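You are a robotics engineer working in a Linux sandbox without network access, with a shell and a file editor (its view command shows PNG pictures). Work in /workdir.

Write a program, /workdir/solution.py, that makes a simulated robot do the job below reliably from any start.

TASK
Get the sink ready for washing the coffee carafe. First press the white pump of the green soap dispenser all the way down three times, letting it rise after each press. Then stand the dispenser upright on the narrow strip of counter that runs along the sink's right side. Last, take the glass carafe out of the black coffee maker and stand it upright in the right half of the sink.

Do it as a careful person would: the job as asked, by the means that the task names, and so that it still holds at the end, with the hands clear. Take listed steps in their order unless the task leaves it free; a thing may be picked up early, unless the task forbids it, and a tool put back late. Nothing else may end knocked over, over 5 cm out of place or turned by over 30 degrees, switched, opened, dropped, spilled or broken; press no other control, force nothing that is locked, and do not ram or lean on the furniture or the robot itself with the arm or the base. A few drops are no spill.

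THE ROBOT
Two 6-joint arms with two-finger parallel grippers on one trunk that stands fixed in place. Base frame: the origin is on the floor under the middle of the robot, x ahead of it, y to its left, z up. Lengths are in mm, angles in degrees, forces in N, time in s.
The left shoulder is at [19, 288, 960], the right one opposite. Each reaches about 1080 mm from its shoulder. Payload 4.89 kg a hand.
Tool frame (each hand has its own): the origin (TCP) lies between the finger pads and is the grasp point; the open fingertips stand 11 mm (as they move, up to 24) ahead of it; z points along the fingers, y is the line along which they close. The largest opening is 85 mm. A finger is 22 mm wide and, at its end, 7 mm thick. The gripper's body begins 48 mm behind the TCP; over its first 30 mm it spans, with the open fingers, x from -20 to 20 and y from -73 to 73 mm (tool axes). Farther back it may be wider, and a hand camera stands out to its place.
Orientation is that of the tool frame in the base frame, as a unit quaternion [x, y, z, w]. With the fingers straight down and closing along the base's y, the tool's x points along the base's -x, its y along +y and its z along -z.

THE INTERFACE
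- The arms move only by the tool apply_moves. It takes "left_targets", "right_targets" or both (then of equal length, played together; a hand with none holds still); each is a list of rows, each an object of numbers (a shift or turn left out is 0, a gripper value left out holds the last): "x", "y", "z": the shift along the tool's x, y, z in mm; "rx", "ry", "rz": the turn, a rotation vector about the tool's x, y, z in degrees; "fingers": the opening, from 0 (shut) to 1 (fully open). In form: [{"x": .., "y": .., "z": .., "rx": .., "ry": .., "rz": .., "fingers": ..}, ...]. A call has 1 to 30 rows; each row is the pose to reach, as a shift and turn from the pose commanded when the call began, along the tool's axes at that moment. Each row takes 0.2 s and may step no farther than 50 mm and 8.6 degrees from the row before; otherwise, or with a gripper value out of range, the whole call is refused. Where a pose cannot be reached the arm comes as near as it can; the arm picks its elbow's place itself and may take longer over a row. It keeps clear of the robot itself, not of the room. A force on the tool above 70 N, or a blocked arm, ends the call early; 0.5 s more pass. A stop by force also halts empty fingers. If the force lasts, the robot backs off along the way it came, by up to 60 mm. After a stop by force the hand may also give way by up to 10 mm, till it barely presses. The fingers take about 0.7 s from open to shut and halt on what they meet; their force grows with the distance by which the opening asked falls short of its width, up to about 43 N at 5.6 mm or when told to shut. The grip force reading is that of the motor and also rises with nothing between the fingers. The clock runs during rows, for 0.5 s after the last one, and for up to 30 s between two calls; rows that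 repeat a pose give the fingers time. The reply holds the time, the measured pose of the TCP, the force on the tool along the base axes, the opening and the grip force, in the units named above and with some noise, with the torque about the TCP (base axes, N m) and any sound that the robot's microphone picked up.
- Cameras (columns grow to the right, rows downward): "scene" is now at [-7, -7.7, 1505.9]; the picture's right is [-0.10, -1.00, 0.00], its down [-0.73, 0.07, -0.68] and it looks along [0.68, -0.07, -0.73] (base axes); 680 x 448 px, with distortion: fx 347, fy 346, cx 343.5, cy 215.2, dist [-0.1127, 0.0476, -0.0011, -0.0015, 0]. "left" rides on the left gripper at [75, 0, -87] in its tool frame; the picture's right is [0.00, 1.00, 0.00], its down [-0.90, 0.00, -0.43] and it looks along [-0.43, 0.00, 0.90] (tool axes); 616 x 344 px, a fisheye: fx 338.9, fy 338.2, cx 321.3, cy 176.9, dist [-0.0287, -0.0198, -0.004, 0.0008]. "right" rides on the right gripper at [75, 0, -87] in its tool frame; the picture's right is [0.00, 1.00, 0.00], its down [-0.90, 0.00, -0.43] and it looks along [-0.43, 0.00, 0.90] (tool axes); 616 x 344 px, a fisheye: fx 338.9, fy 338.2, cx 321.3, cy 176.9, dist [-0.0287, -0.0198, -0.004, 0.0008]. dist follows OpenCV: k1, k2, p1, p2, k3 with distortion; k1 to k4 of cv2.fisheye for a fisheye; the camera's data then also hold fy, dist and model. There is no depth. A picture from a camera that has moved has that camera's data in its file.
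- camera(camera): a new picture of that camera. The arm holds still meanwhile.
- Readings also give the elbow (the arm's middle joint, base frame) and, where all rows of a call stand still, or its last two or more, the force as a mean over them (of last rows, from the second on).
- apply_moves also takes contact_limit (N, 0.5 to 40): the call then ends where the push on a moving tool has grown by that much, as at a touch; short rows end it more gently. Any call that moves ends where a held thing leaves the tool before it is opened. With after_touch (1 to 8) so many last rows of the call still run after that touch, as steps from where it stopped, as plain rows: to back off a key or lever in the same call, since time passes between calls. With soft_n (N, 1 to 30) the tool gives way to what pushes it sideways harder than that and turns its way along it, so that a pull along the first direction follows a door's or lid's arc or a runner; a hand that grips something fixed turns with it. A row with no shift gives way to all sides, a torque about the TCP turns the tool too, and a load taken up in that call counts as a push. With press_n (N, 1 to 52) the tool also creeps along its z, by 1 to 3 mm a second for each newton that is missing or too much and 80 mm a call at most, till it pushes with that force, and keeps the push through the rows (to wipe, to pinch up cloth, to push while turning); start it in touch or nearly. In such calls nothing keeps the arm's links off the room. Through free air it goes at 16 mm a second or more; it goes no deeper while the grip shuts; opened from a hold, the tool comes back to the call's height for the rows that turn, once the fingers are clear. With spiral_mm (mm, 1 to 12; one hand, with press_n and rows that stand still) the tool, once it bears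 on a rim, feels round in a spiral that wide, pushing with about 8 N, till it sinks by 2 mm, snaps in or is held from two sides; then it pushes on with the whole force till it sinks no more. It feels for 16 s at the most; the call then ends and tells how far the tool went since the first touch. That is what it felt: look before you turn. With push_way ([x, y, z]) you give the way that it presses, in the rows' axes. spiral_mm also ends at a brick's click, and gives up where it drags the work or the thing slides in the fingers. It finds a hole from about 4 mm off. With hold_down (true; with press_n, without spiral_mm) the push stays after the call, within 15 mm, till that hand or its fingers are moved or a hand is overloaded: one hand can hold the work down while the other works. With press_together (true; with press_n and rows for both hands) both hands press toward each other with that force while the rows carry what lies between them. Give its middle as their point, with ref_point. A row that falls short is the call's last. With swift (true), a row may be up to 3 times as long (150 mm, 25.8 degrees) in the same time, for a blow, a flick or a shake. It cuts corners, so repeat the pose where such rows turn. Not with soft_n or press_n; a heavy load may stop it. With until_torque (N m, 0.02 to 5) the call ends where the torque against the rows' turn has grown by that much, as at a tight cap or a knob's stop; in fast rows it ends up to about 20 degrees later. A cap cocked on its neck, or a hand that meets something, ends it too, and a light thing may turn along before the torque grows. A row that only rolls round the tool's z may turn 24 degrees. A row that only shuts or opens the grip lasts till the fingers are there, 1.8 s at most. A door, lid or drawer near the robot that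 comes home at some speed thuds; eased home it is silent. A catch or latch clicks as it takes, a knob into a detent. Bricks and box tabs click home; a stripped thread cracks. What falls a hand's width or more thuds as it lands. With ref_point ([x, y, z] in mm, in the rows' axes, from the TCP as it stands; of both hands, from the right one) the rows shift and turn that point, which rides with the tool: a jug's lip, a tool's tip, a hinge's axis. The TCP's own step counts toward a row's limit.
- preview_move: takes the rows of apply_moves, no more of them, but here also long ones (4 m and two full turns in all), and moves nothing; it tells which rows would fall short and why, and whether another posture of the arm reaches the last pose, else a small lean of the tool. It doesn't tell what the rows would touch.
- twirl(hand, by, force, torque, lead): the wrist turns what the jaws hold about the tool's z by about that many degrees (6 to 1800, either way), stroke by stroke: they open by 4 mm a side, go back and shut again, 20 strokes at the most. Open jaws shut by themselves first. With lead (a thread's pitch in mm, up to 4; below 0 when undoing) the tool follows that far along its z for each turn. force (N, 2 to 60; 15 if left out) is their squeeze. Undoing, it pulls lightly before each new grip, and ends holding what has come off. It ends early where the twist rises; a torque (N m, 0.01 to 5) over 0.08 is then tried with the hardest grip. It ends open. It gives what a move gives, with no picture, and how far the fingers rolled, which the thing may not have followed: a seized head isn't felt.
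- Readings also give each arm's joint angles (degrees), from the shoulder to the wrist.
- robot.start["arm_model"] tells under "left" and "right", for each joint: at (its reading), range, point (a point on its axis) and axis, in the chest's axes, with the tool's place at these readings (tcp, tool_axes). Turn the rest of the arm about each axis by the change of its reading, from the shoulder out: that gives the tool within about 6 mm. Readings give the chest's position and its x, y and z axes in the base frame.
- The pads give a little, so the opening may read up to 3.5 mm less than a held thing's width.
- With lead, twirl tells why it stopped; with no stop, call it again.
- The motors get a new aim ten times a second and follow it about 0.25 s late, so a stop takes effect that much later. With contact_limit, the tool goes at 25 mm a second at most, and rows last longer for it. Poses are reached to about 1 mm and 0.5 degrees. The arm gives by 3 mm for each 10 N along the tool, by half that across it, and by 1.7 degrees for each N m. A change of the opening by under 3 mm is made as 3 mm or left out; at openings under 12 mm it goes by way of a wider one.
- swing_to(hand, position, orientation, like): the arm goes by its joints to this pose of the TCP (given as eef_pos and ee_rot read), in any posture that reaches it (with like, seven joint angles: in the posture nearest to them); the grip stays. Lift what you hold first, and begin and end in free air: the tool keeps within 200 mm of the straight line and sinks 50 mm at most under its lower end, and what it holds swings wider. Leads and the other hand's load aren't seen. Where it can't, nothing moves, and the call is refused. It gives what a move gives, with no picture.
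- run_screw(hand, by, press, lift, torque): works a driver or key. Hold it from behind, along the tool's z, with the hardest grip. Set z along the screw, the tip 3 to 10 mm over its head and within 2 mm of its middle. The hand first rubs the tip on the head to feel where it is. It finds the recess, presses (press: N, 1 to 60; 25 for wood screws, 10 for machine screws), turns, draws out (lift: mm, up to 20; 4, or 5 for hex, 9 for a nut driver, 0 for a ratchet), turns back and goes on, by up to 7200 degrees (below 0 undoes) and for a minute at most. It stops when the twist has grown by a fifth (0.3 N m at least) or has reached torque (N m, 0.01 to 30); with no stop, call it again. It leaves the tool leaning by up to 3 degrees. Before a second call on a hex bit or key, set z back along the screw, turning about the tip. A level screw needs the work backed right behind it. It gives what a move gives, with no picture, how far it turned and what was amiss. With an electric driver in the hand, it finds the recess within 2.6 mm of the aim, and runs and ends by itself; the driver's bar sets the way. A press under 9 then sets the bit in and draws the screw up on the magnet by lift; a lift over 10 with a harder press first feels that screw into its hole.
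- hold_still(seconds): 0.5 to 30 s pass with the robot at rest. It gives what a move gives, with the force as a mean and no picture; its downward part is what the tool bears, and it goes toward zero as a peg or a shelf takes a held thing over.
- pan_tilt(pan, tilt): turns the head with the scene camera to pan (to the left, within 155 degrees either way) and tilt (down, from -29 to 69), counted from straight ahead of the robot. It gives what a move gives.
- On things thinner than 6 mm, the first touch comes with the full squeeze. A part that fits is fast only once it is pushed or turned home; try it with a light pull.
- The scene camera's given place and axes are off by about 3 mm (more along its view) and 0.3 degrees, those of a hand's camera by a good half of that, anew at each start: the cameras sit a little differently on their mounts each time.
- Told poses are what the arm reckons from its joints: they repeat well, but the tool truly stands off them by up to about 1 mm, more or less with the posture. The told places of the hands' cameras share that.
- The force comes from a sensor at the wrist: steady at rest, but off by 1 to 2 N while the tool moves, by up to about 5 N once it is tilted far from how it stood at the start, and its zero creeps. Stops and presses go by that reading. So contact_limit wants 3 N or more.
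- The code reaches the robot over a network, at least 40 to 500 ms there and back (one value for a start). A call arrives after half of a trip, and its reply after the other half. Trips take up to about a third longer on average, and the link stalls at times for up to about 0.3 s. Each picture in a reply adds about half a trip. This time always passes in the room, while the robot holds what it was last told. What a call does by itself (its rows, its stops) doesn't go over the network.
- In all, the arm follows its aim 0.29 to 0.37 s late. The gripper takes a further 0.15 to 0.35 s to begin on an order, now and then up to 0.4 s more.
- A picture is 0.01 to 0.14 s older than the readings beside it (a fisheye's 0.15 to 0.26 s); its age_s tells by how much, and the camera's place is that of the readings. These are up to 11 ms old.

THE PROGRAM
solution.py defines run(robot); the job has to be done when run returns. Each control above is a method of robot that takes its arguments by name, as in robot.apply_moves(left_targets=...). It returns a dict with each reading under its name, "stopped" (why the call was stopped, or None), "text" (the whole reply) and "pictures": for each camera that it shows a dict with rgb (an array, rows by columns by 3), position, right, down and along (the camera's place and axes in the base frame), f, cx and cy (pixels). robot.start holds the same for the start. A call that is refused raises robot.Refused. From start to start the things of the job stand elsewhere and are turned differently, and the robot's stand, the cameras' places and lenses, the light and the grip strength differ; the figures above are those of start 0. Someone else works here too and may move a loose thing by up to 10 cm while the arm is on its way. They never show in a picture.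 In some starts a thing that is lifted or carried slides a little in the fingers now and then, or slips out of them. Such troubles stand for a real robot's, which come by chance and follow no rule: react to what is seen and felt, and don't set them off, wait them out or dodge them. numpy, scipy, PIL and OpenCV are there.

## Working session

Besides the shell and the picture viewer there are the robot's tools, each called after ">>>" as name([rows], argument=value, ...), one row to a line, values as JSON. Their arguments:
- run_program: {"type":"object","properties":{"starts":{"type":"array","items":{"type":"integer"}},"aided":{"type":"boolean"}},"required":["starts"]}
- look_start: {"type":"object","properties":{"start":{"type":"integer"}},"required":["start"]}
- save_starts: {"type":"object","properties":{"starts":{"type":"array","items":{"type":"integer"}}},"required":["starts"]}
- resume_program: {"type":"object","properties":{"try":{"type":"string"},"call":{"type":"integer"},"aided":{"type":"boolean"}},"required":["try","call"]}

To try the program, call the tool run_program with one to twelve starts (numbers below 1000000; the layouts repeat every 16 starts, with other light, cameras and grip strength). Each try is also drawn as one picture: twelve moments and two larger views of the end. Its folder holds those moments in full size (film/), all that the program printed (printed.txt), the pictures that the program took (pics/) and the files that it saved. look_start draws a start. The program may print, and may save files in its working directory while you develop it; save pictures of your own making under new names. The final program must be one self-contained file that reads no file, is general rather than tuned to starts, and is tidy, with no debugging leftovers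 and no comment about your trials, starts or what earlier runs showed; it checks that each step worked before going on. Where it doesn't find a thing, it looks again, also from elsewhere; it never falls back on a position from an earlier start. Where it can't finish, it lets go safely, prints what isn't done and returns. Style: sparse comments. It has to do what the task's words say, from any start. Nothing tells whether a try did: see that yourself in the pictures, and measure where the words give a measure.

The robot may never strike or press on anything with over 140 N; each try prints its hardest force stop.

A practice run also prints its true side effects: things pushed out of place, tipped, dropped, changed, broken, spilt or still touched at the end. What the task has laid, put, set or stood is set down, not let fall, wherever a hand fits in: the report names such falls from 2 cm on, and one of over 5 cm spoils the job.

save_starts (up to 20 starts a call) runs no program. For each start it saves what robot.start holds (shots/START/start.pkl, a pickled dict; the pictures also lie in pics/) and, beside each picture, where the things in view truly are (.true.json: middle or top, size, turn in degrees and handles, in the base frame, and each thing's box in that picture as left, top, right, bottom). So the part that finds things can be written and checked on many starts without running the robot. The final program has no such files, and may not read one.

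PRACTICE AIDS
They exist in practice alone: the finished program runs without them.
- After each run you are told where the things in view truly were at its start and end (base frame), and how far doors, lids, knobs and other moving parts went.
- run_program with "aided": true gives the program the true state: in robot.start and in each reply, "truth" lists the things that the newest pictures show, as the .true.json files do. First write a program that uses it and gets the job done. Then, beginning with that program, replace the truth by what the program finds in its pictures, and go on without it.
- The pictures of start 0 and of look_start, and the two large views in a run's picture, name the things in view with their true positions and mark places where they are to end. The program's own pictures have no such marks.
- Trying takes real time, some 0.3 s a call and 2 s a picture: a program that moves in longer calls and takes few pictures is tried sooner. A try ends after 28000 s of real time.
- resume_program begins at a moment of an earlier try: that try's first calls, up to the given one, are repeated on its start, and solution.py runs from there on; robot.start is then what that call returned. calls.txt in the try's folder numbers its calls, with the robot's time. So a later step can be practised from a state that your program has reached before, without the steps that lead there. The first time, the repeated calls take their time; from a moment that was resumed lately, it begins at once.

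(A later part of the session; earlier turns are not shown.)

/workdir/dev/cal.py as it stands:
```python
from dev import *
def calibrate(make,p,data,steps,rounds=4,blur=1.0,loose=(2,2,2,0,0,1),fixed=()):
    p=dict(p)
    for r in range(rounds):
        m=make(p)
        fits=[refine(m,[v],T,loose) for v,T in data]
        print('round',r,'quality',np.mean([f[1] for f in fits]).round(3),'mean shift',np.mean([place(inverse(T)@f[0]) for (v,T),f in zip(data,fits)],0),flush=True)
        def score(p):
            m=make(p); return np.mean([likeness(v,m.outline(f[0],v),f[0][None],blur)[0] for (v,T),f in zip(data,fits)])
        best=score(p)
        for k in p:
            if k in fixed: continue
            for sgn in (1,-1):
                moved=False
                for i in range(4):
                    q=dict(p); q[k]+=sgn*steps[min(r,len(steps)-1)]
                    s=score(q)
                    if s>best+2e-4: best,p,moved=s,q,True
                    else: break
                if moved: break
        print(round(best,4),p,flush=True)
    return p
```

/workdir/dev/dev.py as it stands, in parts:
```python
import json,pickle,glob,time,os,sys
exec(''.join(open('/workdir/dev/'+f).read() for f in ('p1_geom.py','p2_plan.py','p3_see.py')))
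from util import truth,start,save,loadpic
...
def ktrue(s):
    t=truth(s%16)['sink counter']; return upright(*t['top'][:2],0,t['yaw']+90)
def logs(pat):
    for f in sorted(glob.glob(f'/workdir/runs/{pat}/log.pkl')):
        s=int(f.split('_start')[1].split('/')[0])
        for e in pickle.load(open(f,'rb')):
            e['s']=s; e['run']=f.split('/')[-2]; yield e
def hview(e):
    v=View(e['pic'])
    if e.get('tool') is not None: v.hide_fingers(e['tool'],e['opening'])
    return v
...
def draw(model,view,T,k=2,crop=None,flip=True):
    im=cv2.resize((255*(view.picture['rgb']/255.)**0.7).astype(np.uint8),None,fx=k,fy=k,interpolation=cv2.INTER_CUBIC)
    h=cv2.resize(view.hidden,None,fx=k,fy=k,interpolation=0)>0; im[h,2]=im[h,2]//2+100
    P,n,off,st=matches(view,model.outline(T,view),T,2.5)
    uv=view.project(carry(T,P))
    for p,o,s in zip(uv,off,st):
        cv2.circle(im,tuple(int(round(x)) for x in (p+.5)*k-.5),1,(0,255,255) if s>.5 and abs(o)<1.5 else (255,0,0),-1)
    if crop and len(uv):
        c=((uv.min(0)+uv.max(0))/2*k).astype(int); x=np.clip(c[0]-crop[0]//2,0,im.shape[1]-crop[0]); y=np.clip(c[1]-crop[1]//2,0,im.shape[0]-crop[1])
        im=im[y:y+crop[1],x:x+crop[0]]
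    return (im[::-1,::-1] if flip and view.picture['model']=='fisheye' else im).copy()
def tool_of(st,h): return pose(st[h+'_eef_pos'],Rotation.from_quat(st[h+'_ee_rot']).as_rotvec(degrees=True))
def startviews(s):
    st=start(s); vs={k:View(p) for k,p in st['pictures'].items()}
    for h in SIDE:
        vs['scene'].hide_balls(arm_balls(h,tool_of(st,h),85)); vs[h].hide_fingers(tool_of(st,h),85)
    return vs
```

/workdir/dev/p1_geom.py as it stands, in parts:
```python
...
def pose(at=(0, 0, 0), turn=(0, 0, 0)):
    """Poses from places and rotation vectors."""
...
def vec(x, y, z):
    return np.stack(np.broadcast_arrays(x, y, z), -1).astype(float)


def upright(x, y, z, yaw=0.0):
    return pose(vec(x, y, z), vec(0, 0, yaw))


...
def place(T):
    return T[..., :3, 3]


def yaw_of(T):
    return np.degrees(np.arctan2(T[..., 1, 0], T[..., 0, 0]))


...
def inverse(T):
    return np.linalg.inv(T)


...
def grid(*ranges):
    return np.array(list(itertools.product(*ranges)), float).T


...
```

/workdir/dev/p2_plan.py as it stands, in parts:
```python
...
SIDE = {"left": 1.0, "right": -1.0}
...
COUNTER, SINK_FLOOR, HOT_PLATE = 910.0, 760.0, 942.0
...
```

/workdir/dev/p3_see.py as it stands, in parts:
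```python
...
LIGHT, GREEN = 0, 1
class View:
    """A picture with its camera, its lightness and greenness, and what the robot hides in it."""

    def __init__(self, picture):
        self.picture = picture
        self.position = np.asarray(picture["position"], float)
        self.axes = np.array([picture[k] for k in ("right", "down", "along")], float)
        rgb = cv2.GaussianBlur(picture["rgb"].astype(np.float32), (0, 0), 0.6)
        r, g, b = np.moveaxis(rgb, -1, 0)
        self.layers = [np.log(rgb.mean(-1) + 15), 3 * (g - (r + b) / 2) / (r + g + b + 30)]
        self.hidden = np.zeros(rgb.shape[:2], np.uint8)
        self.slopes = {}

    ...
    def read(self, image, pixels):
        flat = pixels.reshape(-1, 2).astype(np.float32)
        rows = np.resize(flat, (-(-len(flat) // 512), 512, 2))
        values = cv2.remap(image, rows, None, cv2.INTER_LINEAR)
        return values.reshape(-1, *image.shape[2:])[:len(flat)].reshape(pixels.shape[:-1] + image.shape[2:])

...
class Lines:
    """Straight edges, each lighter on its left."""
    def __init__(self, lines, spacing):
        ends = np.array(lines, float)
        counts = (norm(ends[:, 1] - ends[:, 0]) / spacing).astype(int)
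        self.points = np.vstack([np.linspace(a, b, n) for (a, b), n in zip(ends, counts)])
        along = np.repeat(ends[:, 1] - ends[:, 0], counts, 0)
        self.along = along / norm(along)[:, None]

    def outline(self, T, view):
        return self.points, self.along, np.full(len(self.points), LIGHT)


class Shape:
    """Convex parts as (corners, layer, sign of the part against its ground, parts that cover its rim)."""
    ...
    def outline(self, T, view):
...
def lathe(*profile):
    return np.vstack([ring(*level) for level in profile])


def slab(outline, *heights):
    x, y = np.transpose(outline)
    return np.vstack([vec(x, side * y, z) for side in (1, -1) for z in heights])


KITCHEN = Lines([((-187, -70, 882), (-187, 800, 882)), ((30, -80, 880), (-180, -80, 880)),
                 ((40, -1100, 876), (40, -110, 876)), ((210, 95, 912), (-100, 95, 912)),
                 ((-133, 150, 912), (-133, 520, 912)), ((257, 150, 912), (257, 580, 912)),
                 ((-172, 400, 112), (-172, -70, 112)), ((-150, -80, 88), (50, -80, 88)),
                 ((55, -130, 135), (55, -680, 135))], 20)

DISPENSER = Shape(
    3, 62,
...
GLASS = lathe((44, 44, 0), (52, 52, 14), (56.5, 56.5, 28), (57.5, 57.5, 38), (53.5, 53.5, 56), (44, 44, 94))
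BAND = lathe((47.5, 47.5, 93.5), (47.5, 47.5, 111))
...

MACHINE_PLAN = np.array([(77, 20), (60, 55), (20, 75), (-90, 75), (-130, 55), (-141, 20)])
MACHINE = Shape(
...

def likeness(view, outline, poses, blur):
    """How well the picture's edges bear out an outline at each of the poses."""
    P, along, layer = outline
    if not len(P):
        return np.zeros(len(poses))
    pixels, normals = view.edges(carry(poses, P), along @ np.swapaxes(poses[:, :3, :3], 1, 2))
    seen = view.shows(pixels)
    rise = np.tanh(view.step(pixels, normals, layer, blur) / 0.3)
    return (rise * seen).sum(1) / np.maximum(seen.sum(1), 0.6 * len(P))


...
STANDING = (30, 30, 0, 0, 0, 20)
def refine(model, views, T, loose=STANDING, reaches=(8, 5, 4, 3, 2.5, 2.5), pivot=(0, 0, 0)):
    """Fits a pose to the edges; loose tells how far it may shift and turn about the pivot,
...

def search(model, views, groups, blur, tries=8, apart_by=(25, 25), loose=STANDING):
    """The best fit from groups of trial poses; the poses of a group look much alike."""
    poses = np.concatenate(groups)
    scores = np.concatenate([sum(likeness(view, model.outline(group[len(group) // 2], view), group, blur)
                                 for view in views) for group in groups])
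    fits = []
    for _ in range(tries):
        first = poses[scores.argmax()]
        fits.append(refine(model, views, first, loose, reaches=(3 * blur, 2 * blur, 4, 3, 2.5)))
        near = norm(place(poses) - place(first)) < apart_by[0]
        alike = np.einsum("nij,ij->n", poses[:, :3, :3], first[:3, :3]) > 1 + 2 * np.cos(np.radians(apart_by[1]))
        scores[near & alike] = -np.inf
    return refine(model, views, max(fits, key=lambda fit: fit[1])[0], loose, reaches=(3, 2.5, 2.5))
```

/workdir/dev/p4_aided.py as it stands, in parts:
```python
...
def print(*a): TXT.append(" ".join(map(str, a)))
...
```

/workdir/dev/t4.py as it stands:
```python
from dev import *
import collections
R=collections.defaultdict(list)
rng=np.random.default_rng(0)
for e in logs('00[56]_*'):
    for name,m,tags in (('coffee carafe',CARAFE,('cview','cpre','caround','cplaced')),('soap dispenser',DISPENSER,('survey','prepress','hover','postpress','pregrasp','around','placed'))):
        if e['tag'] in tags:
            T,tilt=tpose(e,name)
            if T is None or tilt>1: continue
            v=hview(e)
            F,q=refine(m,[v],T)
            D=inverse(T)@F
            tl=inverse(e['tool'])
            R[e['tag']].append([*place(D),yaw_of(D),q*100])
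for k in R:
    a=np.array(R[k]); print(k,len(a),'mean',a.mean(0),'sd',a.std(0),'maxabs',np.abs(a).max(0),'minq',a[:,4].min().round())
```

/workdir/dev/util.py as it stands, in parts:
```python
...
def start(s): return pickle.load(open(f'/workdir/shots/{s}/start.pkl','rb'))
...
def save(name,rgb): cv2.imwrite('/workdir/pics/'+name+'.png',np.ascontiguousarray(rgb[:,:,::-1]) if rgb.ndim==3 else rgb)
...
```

View /workdir/pics/o.png

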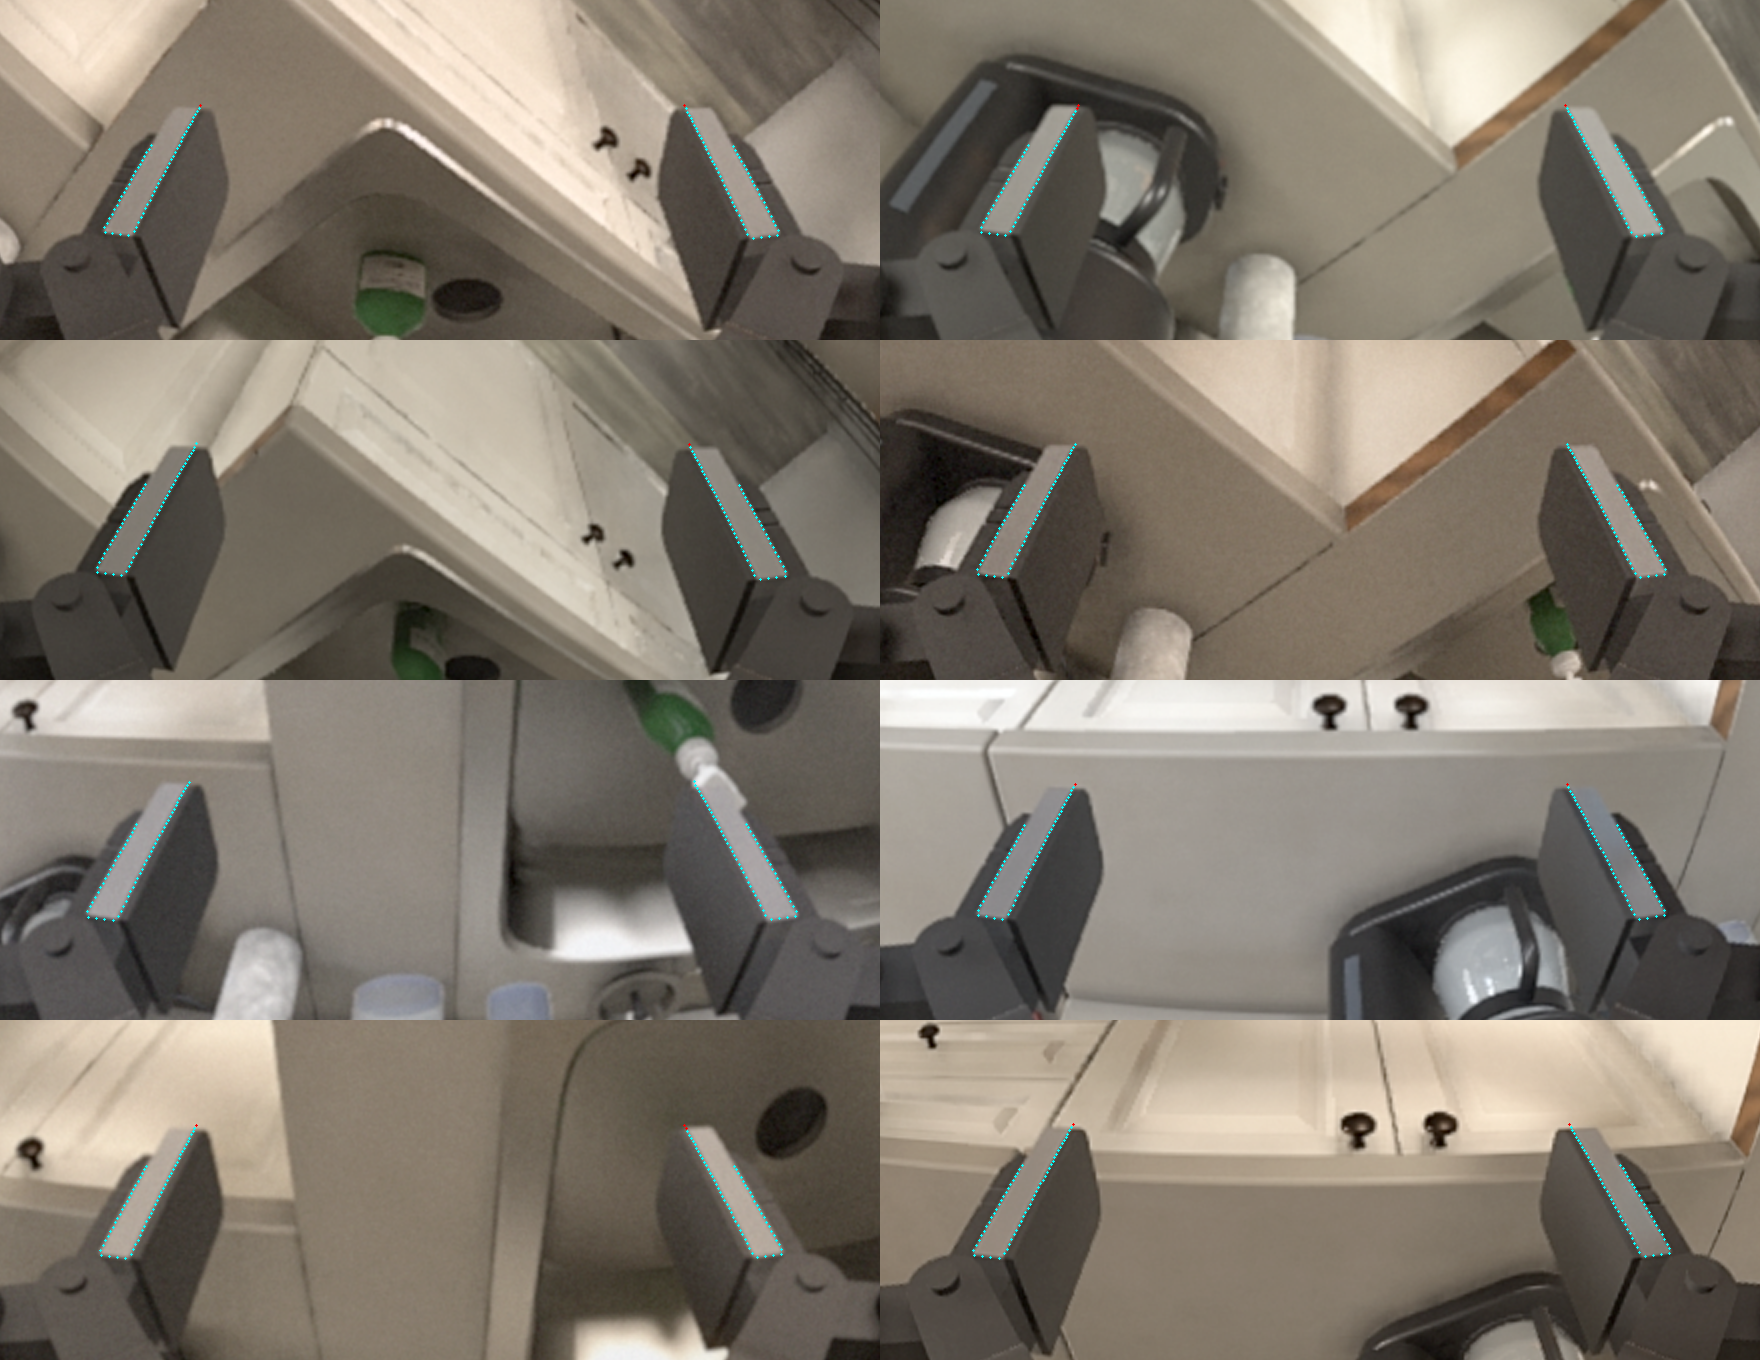

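```bash
cd /workdir/dev; python - <<'EOF'
s=open('p3_see.py').read()
s=s.replace('''    def __init__(self, picture):
        self.picture = picture
        self.position = np.asarray(picture["position"], float)
''','''    def __init__(self, picture, shift=0.0):
        self.picture = picture
        self.position = np.asarray(picture["position"], float) + shift
''')
s=s.replace('''DISPENSER = Shape(''','''PAD_STRIP = np.array([((11.8, 43.6, 6), (11.8, 43.6, -26)), ((11.8, 44, -27.2), (11.8, 48.2, -27.2)),
                      ((11.8, 48.7, -26), (11.8, 48.7, -5))])
OPEN_FINGERS = Lines(np.vstack([PAD_STRIP, PAD_STRIP[:, ::-1] * [1, -1, 1]]), 1)

DISPENSER = Shape(''',1)
open('p3_see.py','w').write(s)
s=open('dev.py').read()
s=s.replace('''def hview(e):
    v=View(e['pic'])''','''_M={}
def mount(s,h):
    if (s,h) not in _M:
        st=start(s); T=tool_of(st,h)
        F,q=refine(OPEN_FINGERS,[View(st['pictures'][h])],T,(3,3,3,0,0,0),(12,12,8,5,3,2.5))
        _M[s,h]=-place(inverse(T)@F)
    return _M[s,h]
def hview(e):
    v=View(e['pic'],e['shift'] if 'shift' in e else e['tool'][:3,:3]@mount(e['s'],e['hand']))''')
s=s.replace("vs={k:View(p) for k,p in st['pictures'].items()}","vs={k:View(p,tool_of(st,k)[:3,:3]@mount(s,k) if k in SIDE else 0) for k,p in st['pictures'].items()}")
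open('dev.py','w').write(s)
EOF
python t4.py
```

```text
survey 8 mean [ 0.5 -0.3  0.   0.  90.1] sd [1.8 1.8 0.  0.7 5.4] maxabs [ 4.5  3.2  0.   0.9 95. ] minq 77.0
prepress 8 mean [ 0.4 -0.3  0.  -0.4 84.6] sd [ 0.9  0.7  0.   1.  10.3] maxabs [ 2.6  1.9  0.   1.8 94.1] minq 58.0
hover 24 mean [ 0.5 -0.2  0.  -0.8 71.4] sd [ 0.6  0.5  0.   1.7 10. ] maxabs [ 1.9  1.   0.   4.9 89.3] minq 48.0
postpress 8 mean [ 0.4  0.   0.  -0.2 85. ] sd [ 1.1  0.7  0.   0.9 10.7] maxabs [ 2.7  1.5  0.   1.5 94.7] minq 58.0
pregrasp 8 mean [ 0.7 -0.4  0.   0.1 79.8] sd [ 1.1  0.6  0.   0.8 15.7] maxabs [ 2.9  1.4  0.   1.5 95.6] minq 50.0
around 8 mean [ 1.  -0.   0.  -0.2 61.8] sd [ 0.7  0.5  0.   0.5 14.7] maxabs [ 1.8  0.7  0.   1.2 81.9] minq 36.0
placed 8 mean [ 0.4 -0.3  0.  -0.7 76.7] sd [ 0.8  0.6  0.   0.6 11.1] maxabs [ 2.   1.3  0.   1.4 95.9] minq 58.0
cview 8 mean [ 1.2  0.5  0.  -0.3 70.4] sd [1.7 0.9 0.  0.3 3.8] maxabs [ 5.   1.9  0.   0.9 76.9] minq 63.0
cpre 8 mean [ 1.1  0.6  0.  -0.2 89.1] sd [1.3 0.7 0.  0.1 7.7] maxabs [ 4.2  1.9  0.   0.4 95.5] minq 69.0
caround 8 mean [ 0.9  0.4  0.  -0.2 83.8] sd [1.2 0.8 0.  0.2 5.8] maxabs [ 3.6  1.8  0.   0.4 94.1] minq 75.0
cplaced 16 mean [ 0.7  0.5  0.  -0.  83.5] sd [1.7 0.9 0.  0.5 6.9] maxabs [ 3.9  1.9  0.   1.1 96.7] minq 74.0
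```

```bash
cd /workdir/dev; cat > t7.py <<'EOF'
from dev import *
ims=[]
for s in (0,2):
    vs=startviews(s); K=ktrue(s)
    ims.append(draw(KITCHEN,vs['scene'],K,1.45))
for h in ('left','right'):
  for s in (0,2):
    vs=startviews(s); K=ktrue(s)
    ims.append(draw(KITCHEN,vs[h],K,1.6))
save('o',sheet(ims,2))
EOF
sed -i 's/im=cv2.resize((255\*(view.picture/im=cv2.resize((255*(view.picture/' dev.py; python t7.py
```

```text
(no output)
```

View /workdir/pics/o.png

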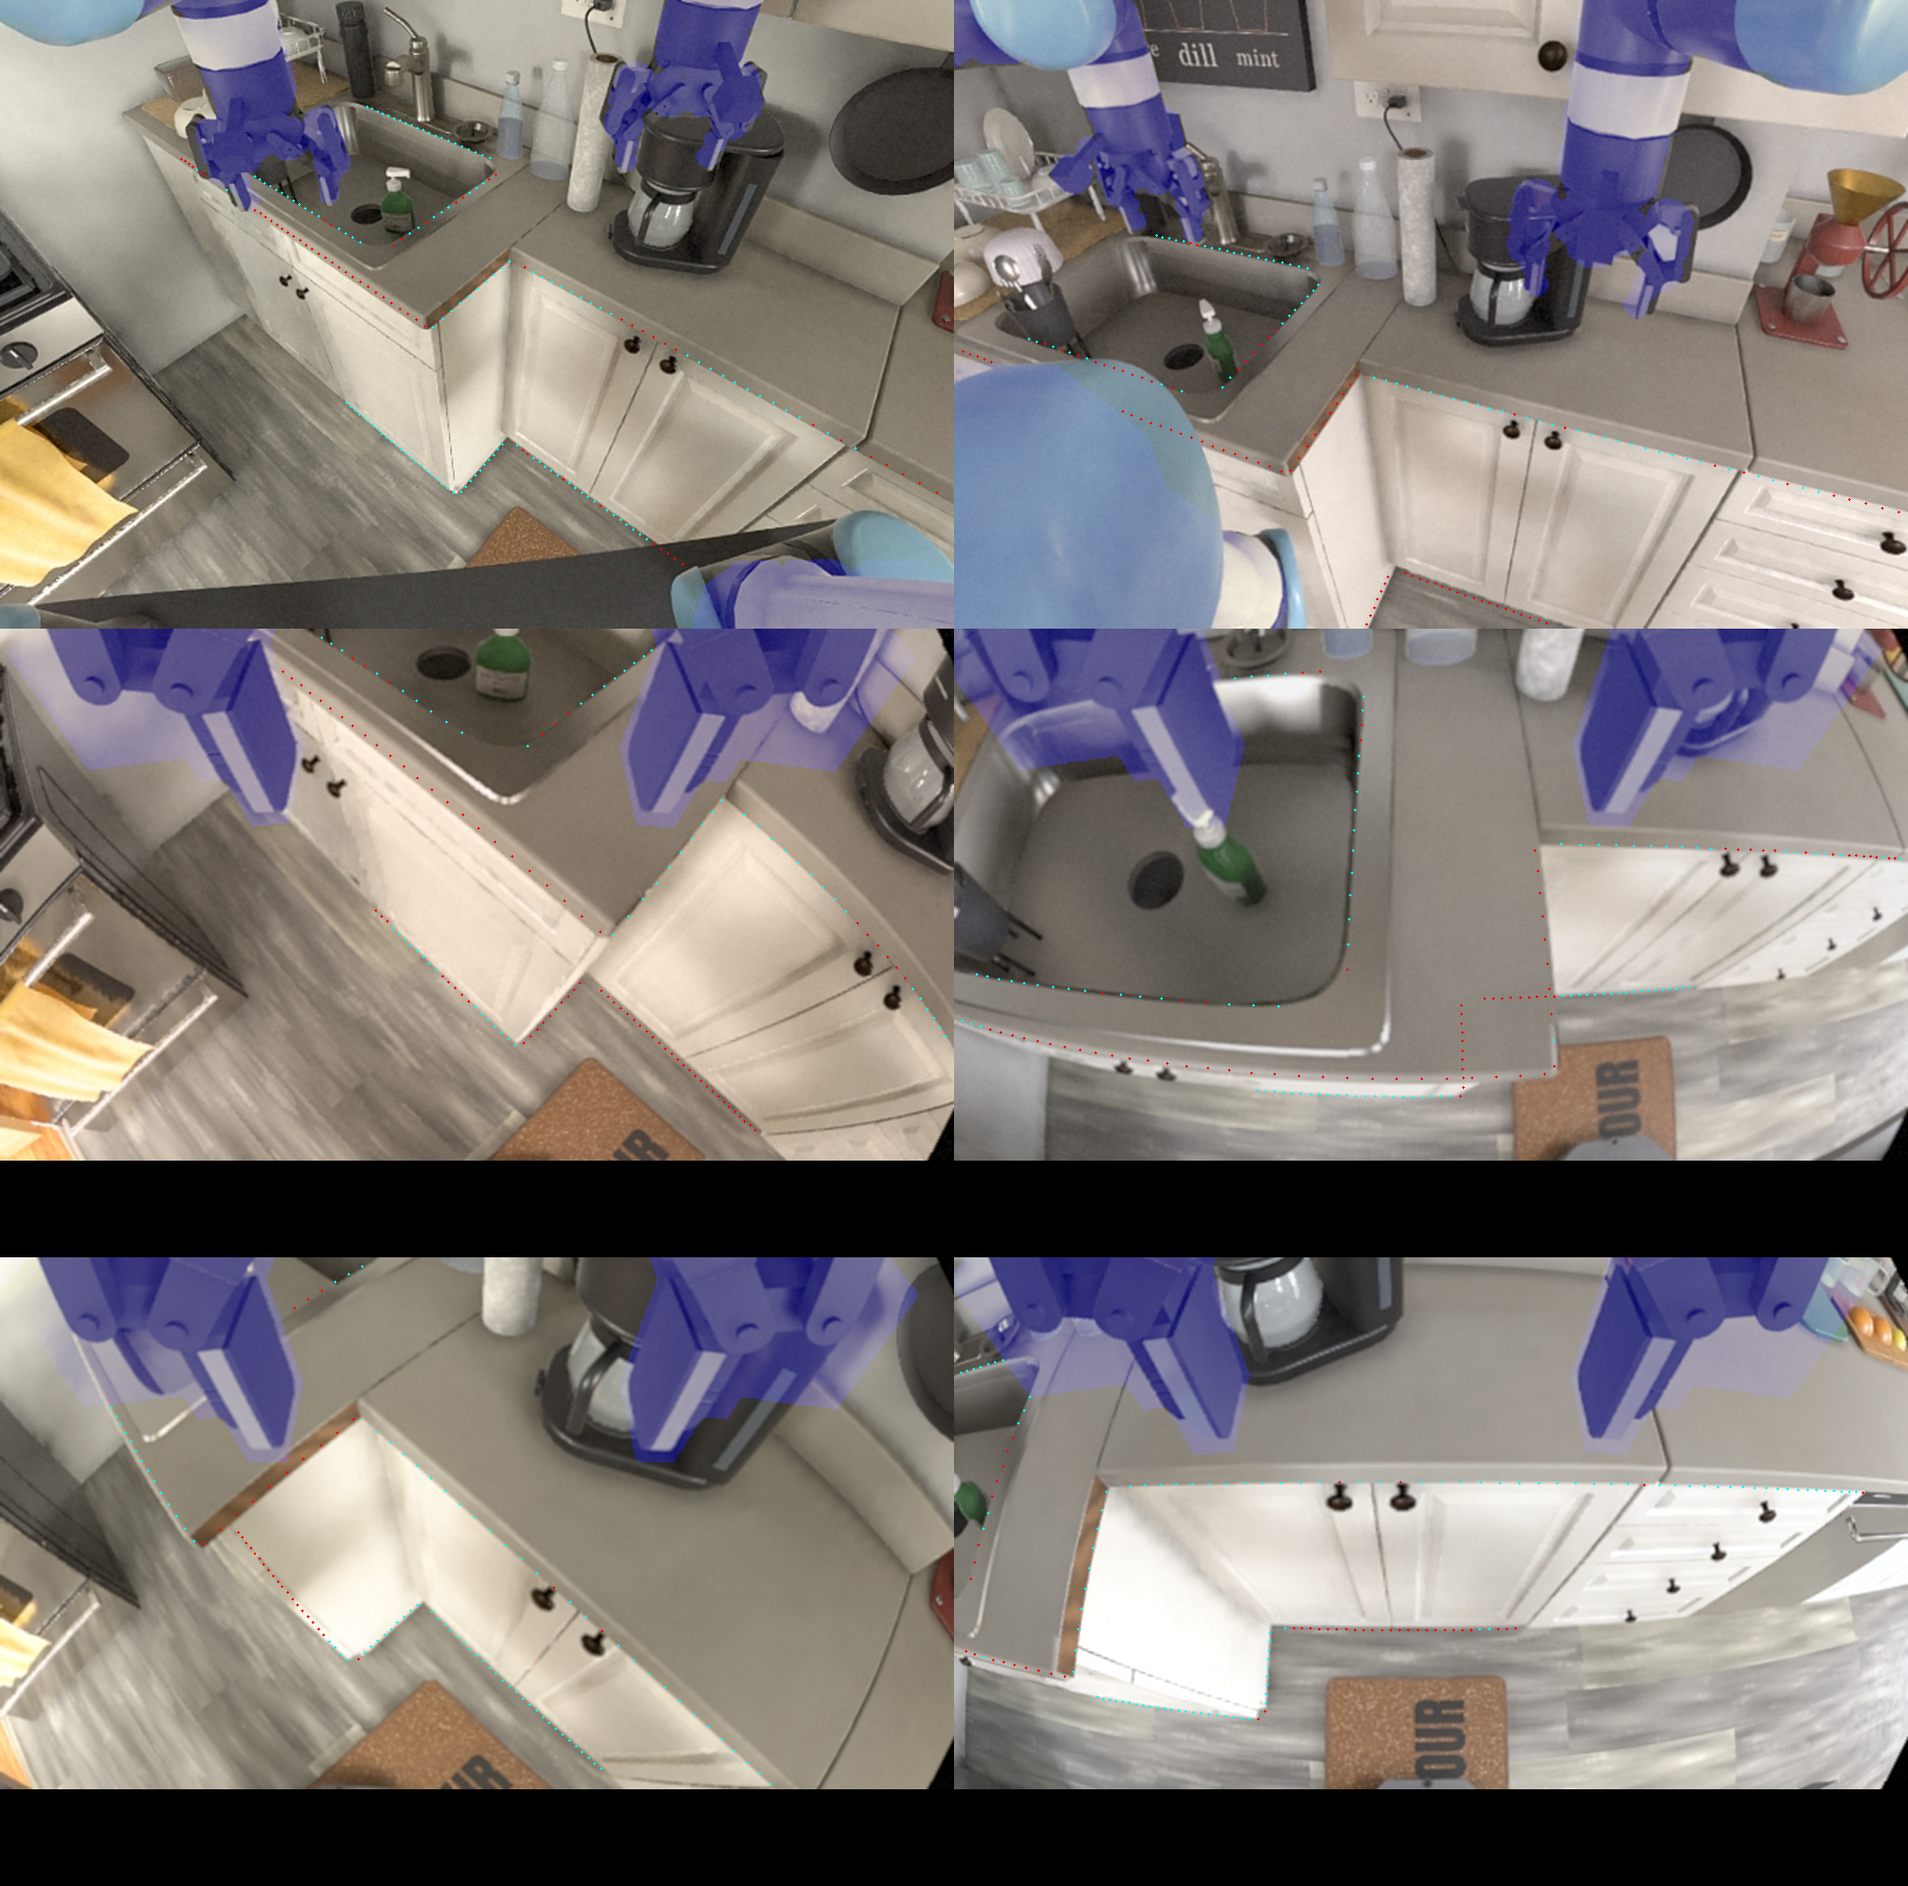

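```bash
cd /workdir/dev; cat > t8.py <<'EOF'
from dev import *
data=[]
for s in range(16):
    K=ktrue(s)
    for k,v in startviews(s).items(): data.append((v,K))
for e in logs('00[56]_*'):
    if e['tag'] in('survey',) : data.append((hview(e),ktrue(e['s'])))
lines=[((-187, -70, 882), (-187, 800, 882)), ((30, -80, 880), (-180, -80, 880)),
                 ((40, -700, 876), (40, -110, 876)), ((40, -1100, 876), (40, -760, 876)),((210, 95, 912), (-90, 95, 912)),
                 ((-133, 150, 912), (-133, 520, 912)), ((257, 150, 912), (257, 580, 912)),
                 ((-172, 400, 112), (-172, -70, 112)), ((-150, -80, 88), (50, -80, 88)),
                 ((55, -130, 135), (55, -680, 135))]
for a,b in lines:
    m=Lines([(a,b)],20); ax=0 if a[0]==b[0] else 1
    big=a[2]<500
    u,z=grid(np.arange(-12,12.1,1)*(2 if big else 1),np.arange(-12,12.1,2)*(4 if big else 1))
    off=vec(u*(ax==0),u*(ax==1),z)
    sc=np.mean([likeness(v,m.outline(K,v),K@pose(off),1.0) for v,K in data],0)
    k=sc.argmax(); print(a,b,'->',off[k],'score',sc[k].round(3),'was',sc[(u==0)&(z==0)].round(3), 'best at z0',u[z==0][sc[z==0].argmax()],sc[z==0].max().round(3))
EOF
python t8.py
```

```text
(-187, -70, 882) (-187, 800, 882) -> [-1. -0. -8.] score 0.398 was [0.3] best at z0 -3.0 0.347
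(30, -80, 880) (-180, -80, 880) -> [-0. -4.  4.] score 0.652 was [0.6] best at z0 -3.0 0.618
(40, -700, 876) (40, -110, 876) -> [ 2.  0. -4.] score 0.572 was [0.6] best at z0 0.0 0.56
(40, -1100, 876) (40, -760, 876) -> [  7.   0. -10.] score 0.23 was [0.2] best at z0 0.0 0.216
(210, 95, 912) (-90, 95, 912) -> [0. 0. 0.] score 0.54 was [0.5] best at z0 0.0 0.54
(-133, 150, 912) (-133, 520, 912) -> [-1. -0.  0.] score 0.467 was [0.4] best at z0 -1.0 0.467
(257, 150, 912) (257, 580, 912) -> [-9. -0.  4.] score 0.411 was [0.4] best at z0 -2.0 0.407
(-172, 400, 112) (-172, -70, 112) -> [ 2.  0. 16.] score 0.539 was [0.5] best at z0 4.0 0.532
(-150, -80, 88) (50, -80, 88) -> [  0.   8. -24.] score 0.534 was [0.5] best at z0 2.0 0.514
(55, -130, 135) (55, -680, 135) -> [8. 0. 0.] score 0.653 was [0.4] best at z0 8.0 0.653
```

```bash
cd /workdir/dev; python - <<'EOF'
s=open('p3_see.py').read()
a=s.index('KITCHEN = '); b=s.index('PAD_STRIP =')
s=s[:a]+'''KITCHEN = Lines([((-188, -70, 874), (-188, 800, 874)), ((30, -83, 882), (-180, -83, 882)),
                 ((41, -1000, 874), (41, -110, 874)), ((210, 95, 912), (-90, 95, 912)),
                 ((-134, 150, 912), (-134, 520, 912)), ((253, 150, 913), (253, 580, 913)),
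                 ((-170, 400, 120), (-170, -70, 120)), ((-150, -76, 80), (50, -76, 80)),
                 ((63, -130, 135), (63, -680, 135))], 20)

'''+s[b:]
s+='''

def find_kitchen(views):
    """Tries the places and headings from which a robot might face the sink."""
    x, y, heading = grid(range(-950, -299, 25), range(-900, 501, 25), range(-70, 111, 4))
    poses = inverse(upright(x, y, 0, heading))
    few = Lines.__new__(Lines)
    few.points, few.along = KITCHEN.points[::4], KITCHEN.along[::4]
    scores = np.concatenate([sum(likeness(view, few.outline(None, view), part, 7) for view in views)
                             for part in np.array_split(poses, 20)])
    return search(KITCHEN, views, [poses[np.argsort(-scores)[:600]]], 5, apart_by=(50, 6), loose=(60, 60, 0, 0, 0, 6))
'''
open('p3_see.py','w').write(s)
EOF
cat > t9.py <<'EOF'
from dev import *
for s in range(16):
    K=ktrue(s); vs=list(startviews(s).values())
    t=time.time(); F,q=find_kitchen(vs); D=inverse(K)@F
    print(s,place(D),yaw_of(D).round(2),round(q,2),round(time.time()-t,1))
EOF
python t9.py
```

```text
0 [-1.1  3.6  0. ] -0.04 0.81 2.9
1 [ 0.6 -5.2  0. ] -0.14 0.76 2.8
2 [-1. -1.  0.] 0.15 0.74 2.6
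3 [-0.9  0.1  0. ] 0.04 0.79 2.4
4 [ 1.8 -0.4  0. ] 0.0 0.57 2.5
5 [ 0.3 -2.2  0. ] -0.26 0.74 2.4
6 [ 0.9 -0.2  0. ] -0.01 0.83 2.1
7 [ 0.6 -2.2  0. ] -0.03 0.68 2.0
8 [-3.9 -2.5  0. ] 0.32 0.7 2.0
9 [-0.8 -1.8  0. ] 0.04 0.82 1.9
10 [-1.7 -2.2  0. ] -0.01 0.58 1.9
11 [3.4 0.5 0. ] -0.42 0.73 1.9
12 [0.9 8.7 0. ] -0.04 0.83 2.1
13 [3.1 4.1 0. ] -0.14 0.5 2.0
14 [ 0.8 -0.4  0. ] -0.1 0.87 1.9
15 [ 1.8 -0.1  0. ] -0.01 0.73 1.9
```

```bash
cd /workdir/dev; cat > t10.py <<'EOF'
from cal import *
data=[]
M0=upright(219,-280,910,118)
for e in logs('00[56]_*'):
    if e['tag'] in('cview',) : data.append((hview(e),ktrue(e['s'])@M0))
for s in range(16):
    vs=startviews(s)
    for k in ('scene','right'): data.append((vs[k],ktrue(s)@M0))
def make(p):
    PLAN=np.array([(p['f'], 20), (p['f']-17, p['w']-20), (20, p['w']), (-90, p['w']), (p['b']+8, p['w']-p['c']), (p['b'], 20)])
    BASE=np.array([(p['bf'], 20), (p['bf']-17, p['bw']-20), (20, p['bw']), (-90, p['bw']), (p['bb']+8, p['bw']-p['bc']), (p['bb'], 20)])
    return Shape(10,
    top=(slab(PLAN, p['tz'], 235), LIGHT, -1, ("basket", "column")),
    basket=(lathe((p['r'], p['r'], p['rz']), (p['r']+2, p['r']+2, 243)), LIGHT, -1, ("top", "column", "band")),
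    column=(slab([(p['cf'], p['w']), *PLAN[3:]], 10, 243), LIGHT, -1, ("top", "basket", "base", "glass", "band")),
    base=(slab(BASE, 2, p['bz']), LIGHT, -1, ("column", "glass")),
    band=(BAND + [0, 0, 32], LIGHT, 0, ()),
    glass=(GLASS + [0, 0, 32], LIGHT, 1, ("band", "basket")))
p=dict(f=72,w=74,b=-141,c=12,bf=72,bw=70,bb=-141,bc=12,tz=250,r=66,rz=165,cf=-62,bz=26)
p=calibrate(make,p,data,[3,2,1],rounds=3,loose=(3,3,2,0,0,.5))
m=make(p)
sel=data[:3]+data[8:17]
save('o',sheet([draw(m,v,refine(m,[v],T,(3,3,2,0,0,.5))[0],1.4 if v.picture['model']=='fisheye' else 3,(480,480)) for v,T in sel],4))
EOF
sed -i 's/im=im\[y:y+crop\[1\],x:x+crop\[0\]\]/x,y=max(x,0),max(y,0); im=im[y:y+crop[1],x:x+crop[0]]/' dev.py
python t10.py
```

```text
round 0 quality 0.749 mean shift [ 1.9  0.2 -0.4]
0.7273 {'f': 66, 'w': 71, 'b': -141, 'c': 9, 'bf': 81, 'bw': 70, 'bb': -138, 'bc': 9, 'tz': 241, 'r': 63, 'rz': 165, 'cf': -62, 'bz': 23}
round 1 quality 0.802 mean shift [ 1.7 -0.2 -0.7]
0.7337 {'f': 64, 'w': 71, 'b': -141, 'c': 9, 'bf': 81, 'bw': 70, 'bb': -138, 'bc': 9, 'tz': 241, 'r': 63, 'rz': 163, 'cf': -62, 'bz': 23}
round 2 quality 0.812 mean shift [ 1.7 -0.1 -0.6]
0.7406 {'f': 64, 'w': 71, 'b': -140, 'c': 9, 'bf': 80, 'bw': 70, 'bb': -138, 'bc': 9, 'tz': 242, 'r': 62, 'rz': 164, 'cf': -62, 'bz': 23}
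```

View /workdir/pics/o.png

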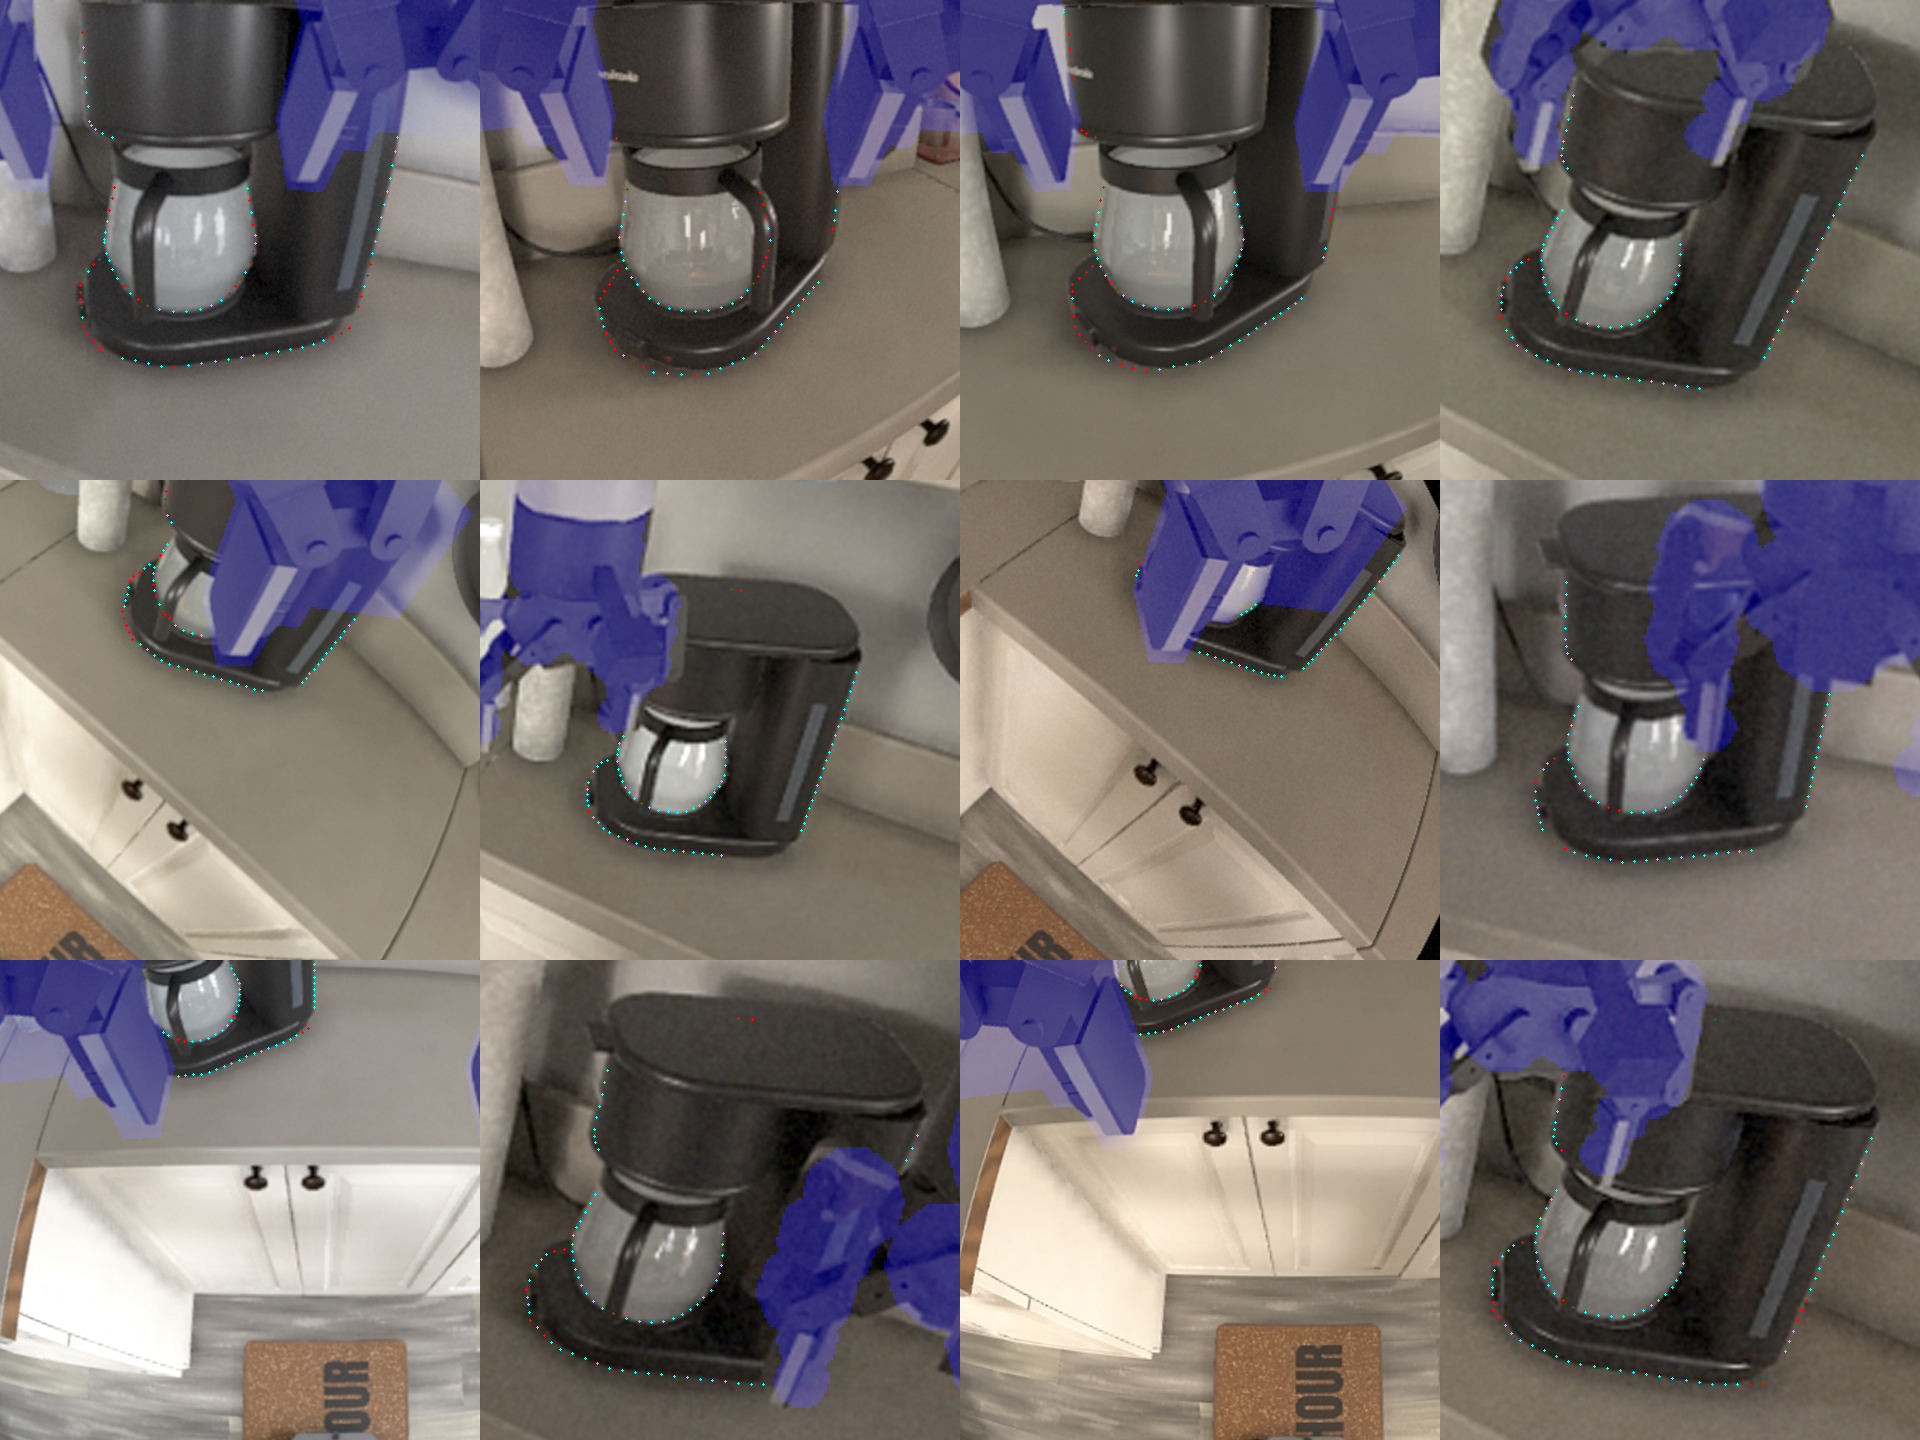

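```bash
cd /workdir/dev; python - <<'EOF'
s=open('p3_see.py').read()
a=s.index('MACHINE_PLAN = '); b=s.index('def likeness')
s=s[:a]+'''MACHINE_PLAN = np.array([(72, 20), (54, 52), (20, 71), (-90, 71), (-131, 62), (-139, 20)])
MACHINE = Shape(
    10,
    top=(slab(MACHINE_PLAN, 252, 240), LIGHT, -1, ("basket", "column")),
    basket=(lathe((63, 63, 164), (64, 64, 220)), LIGHT, -1, ("top", "column", "band")),
    column=(slab([(-62, 71), *MACHINE_PLAN[3:]], 10, 220), LIGHT, -1, ("top", "basket", "base", "glass", "band")),
    base=(slab([(80, 20), (62, 50), *MACHINE_PLAN[2:]], 2, 23), LIGHT, -1, ("column", "glass")),
    band=(BAND + [0, 0, 32], LIGHT, 0, ()),
    glass=(GLASS + [0, 0, 32], LIGHT, 1, ("band", "basket")))


'''+s[b:]
a=s.index('KITCHEN = '); b=s.index('PAD_STRIP =')
s=s[:a]+'''KITCHEN_EDGES = [((-188, -70, 874), (-188, 800, 874)), ((30, -83, 882), (-180, -83, 882)),
                 ((41, -1000, 874), (41, -110, 874)), ((210, 95, 912), (-90, 95, 912)),
                 ((-134, 150, 912), (-134, 520, 912)), ((253, 150, 913), (253, 580, 913)),
                 ((-170, 400, 120), (-170, -70, 120)), ((-150, -76, 80), (50, -76, 80)),
                 ((63, -130, 135), (63, -680, 135))]
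KITCHEN = Lines(KITCHEN_EDGES, 20)

'''+s[b:]
a=s.index('def find_kitchen')
s=s[:a]+'''def find_kitchen(views):
    """Tries the places and headings from which a robot might face the sink."""
    x, y, heading = grid(range(-950, -299, 25), range(-900, 501, 25), range(-70, 111, 4))
    poses = inverse(upright(x, y, 0, heading))
    outline = Lines(KITCHEN_EDGES, 70).outline(None, None)
    scores = np.concatenate([sum(likeness(view, outline, part, 7) for view in views)
                             for part in np.array_split(poses, 20)])
    return search(KITCHEN, views, [poses[np.argsort(-scores)[:600]]], 5, (50, 6), (60, 60, 0, 0, 0, 6))


def find_machine(views, kitchen):
    x, y = grid(range(110, 301, 15), range(-800, -149, 15))
    return search(MACHINE, views, [kitchen @ upright(x, y, COUNTER, yaw) for yaw in range(75, 290, 15)], 3)


def find_standing(model, views, places, blur):
    """Tries every turn of an upright thing at the places."""
    return search(model, views, [pose(places, (0, 0, yaw)) for yaw in range(0, 360, 15)], blur)
'''
s=s.replace("def search(model, views, groups, blur, tries=8, apart_by=(25, 25), loose=STANDING):","def search(model, views, groups, blur, apart_by=(25, 25), loose=STANDING):").replace("for _ in range(tries):","for _ in range(8):")
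open('p3_see.py','w').write(s)
EOF
cat > t11.py <<'EOF'
from dev import *
M0=upright(219,-280,910,118)
for s in range(16):
    K=ktrue(s); vs=list(startviews(s).values())
    t=time.time(); F,q=find_machine(vs,K); D=inverse(K@M0)@F
    print(s,place(D),yaw_of(D).round(2),round(q,2),round(time.time()-t,1))
EOF
python t11.py
```

```text
0 [2.4 1.  0. ] -0.35 0.78 1.0
1 [-1.4  2.2  0. ] 1.59 0.86 1.0
2 [-0.3  0.2  0. ] 2.95 0.72 1.0
3 [ 4.  -1.6  0. ] 1.1 0.65 1.0
4 [9.4 0.1 0. ] 0.46 0.62 0.9
5 [ 2.8 -1.5  0. ] -1.67 0.66 1.1
6 [-1.8 -0.4  0. ] 2.1 0.67 1.1
7 [-4.4 -1.4  0. ] 35.74 0.6 1.1
8 [2.6 3.3 0. ] 2.6 0.88 1.1
9 [1.1 0.6 0. ] 2.74 0.8 1.1
10 [ 6.9 11.7  0. ] 7.82 0.82 1.1
11 [ 1.4 -0.1  0. ] 1.5 0.86 1.0
12 [ 4.4 -2.   0. ] -0.24 0.68 1.0
13 [ 2.7 -1.4  0. ] -4.19 0.63 1.0
14 [ 3. -1.  0.] 0.31 0.81 0.9
15 [-1.6 -1.2  0. ] 1.05 0.77 0.9
```

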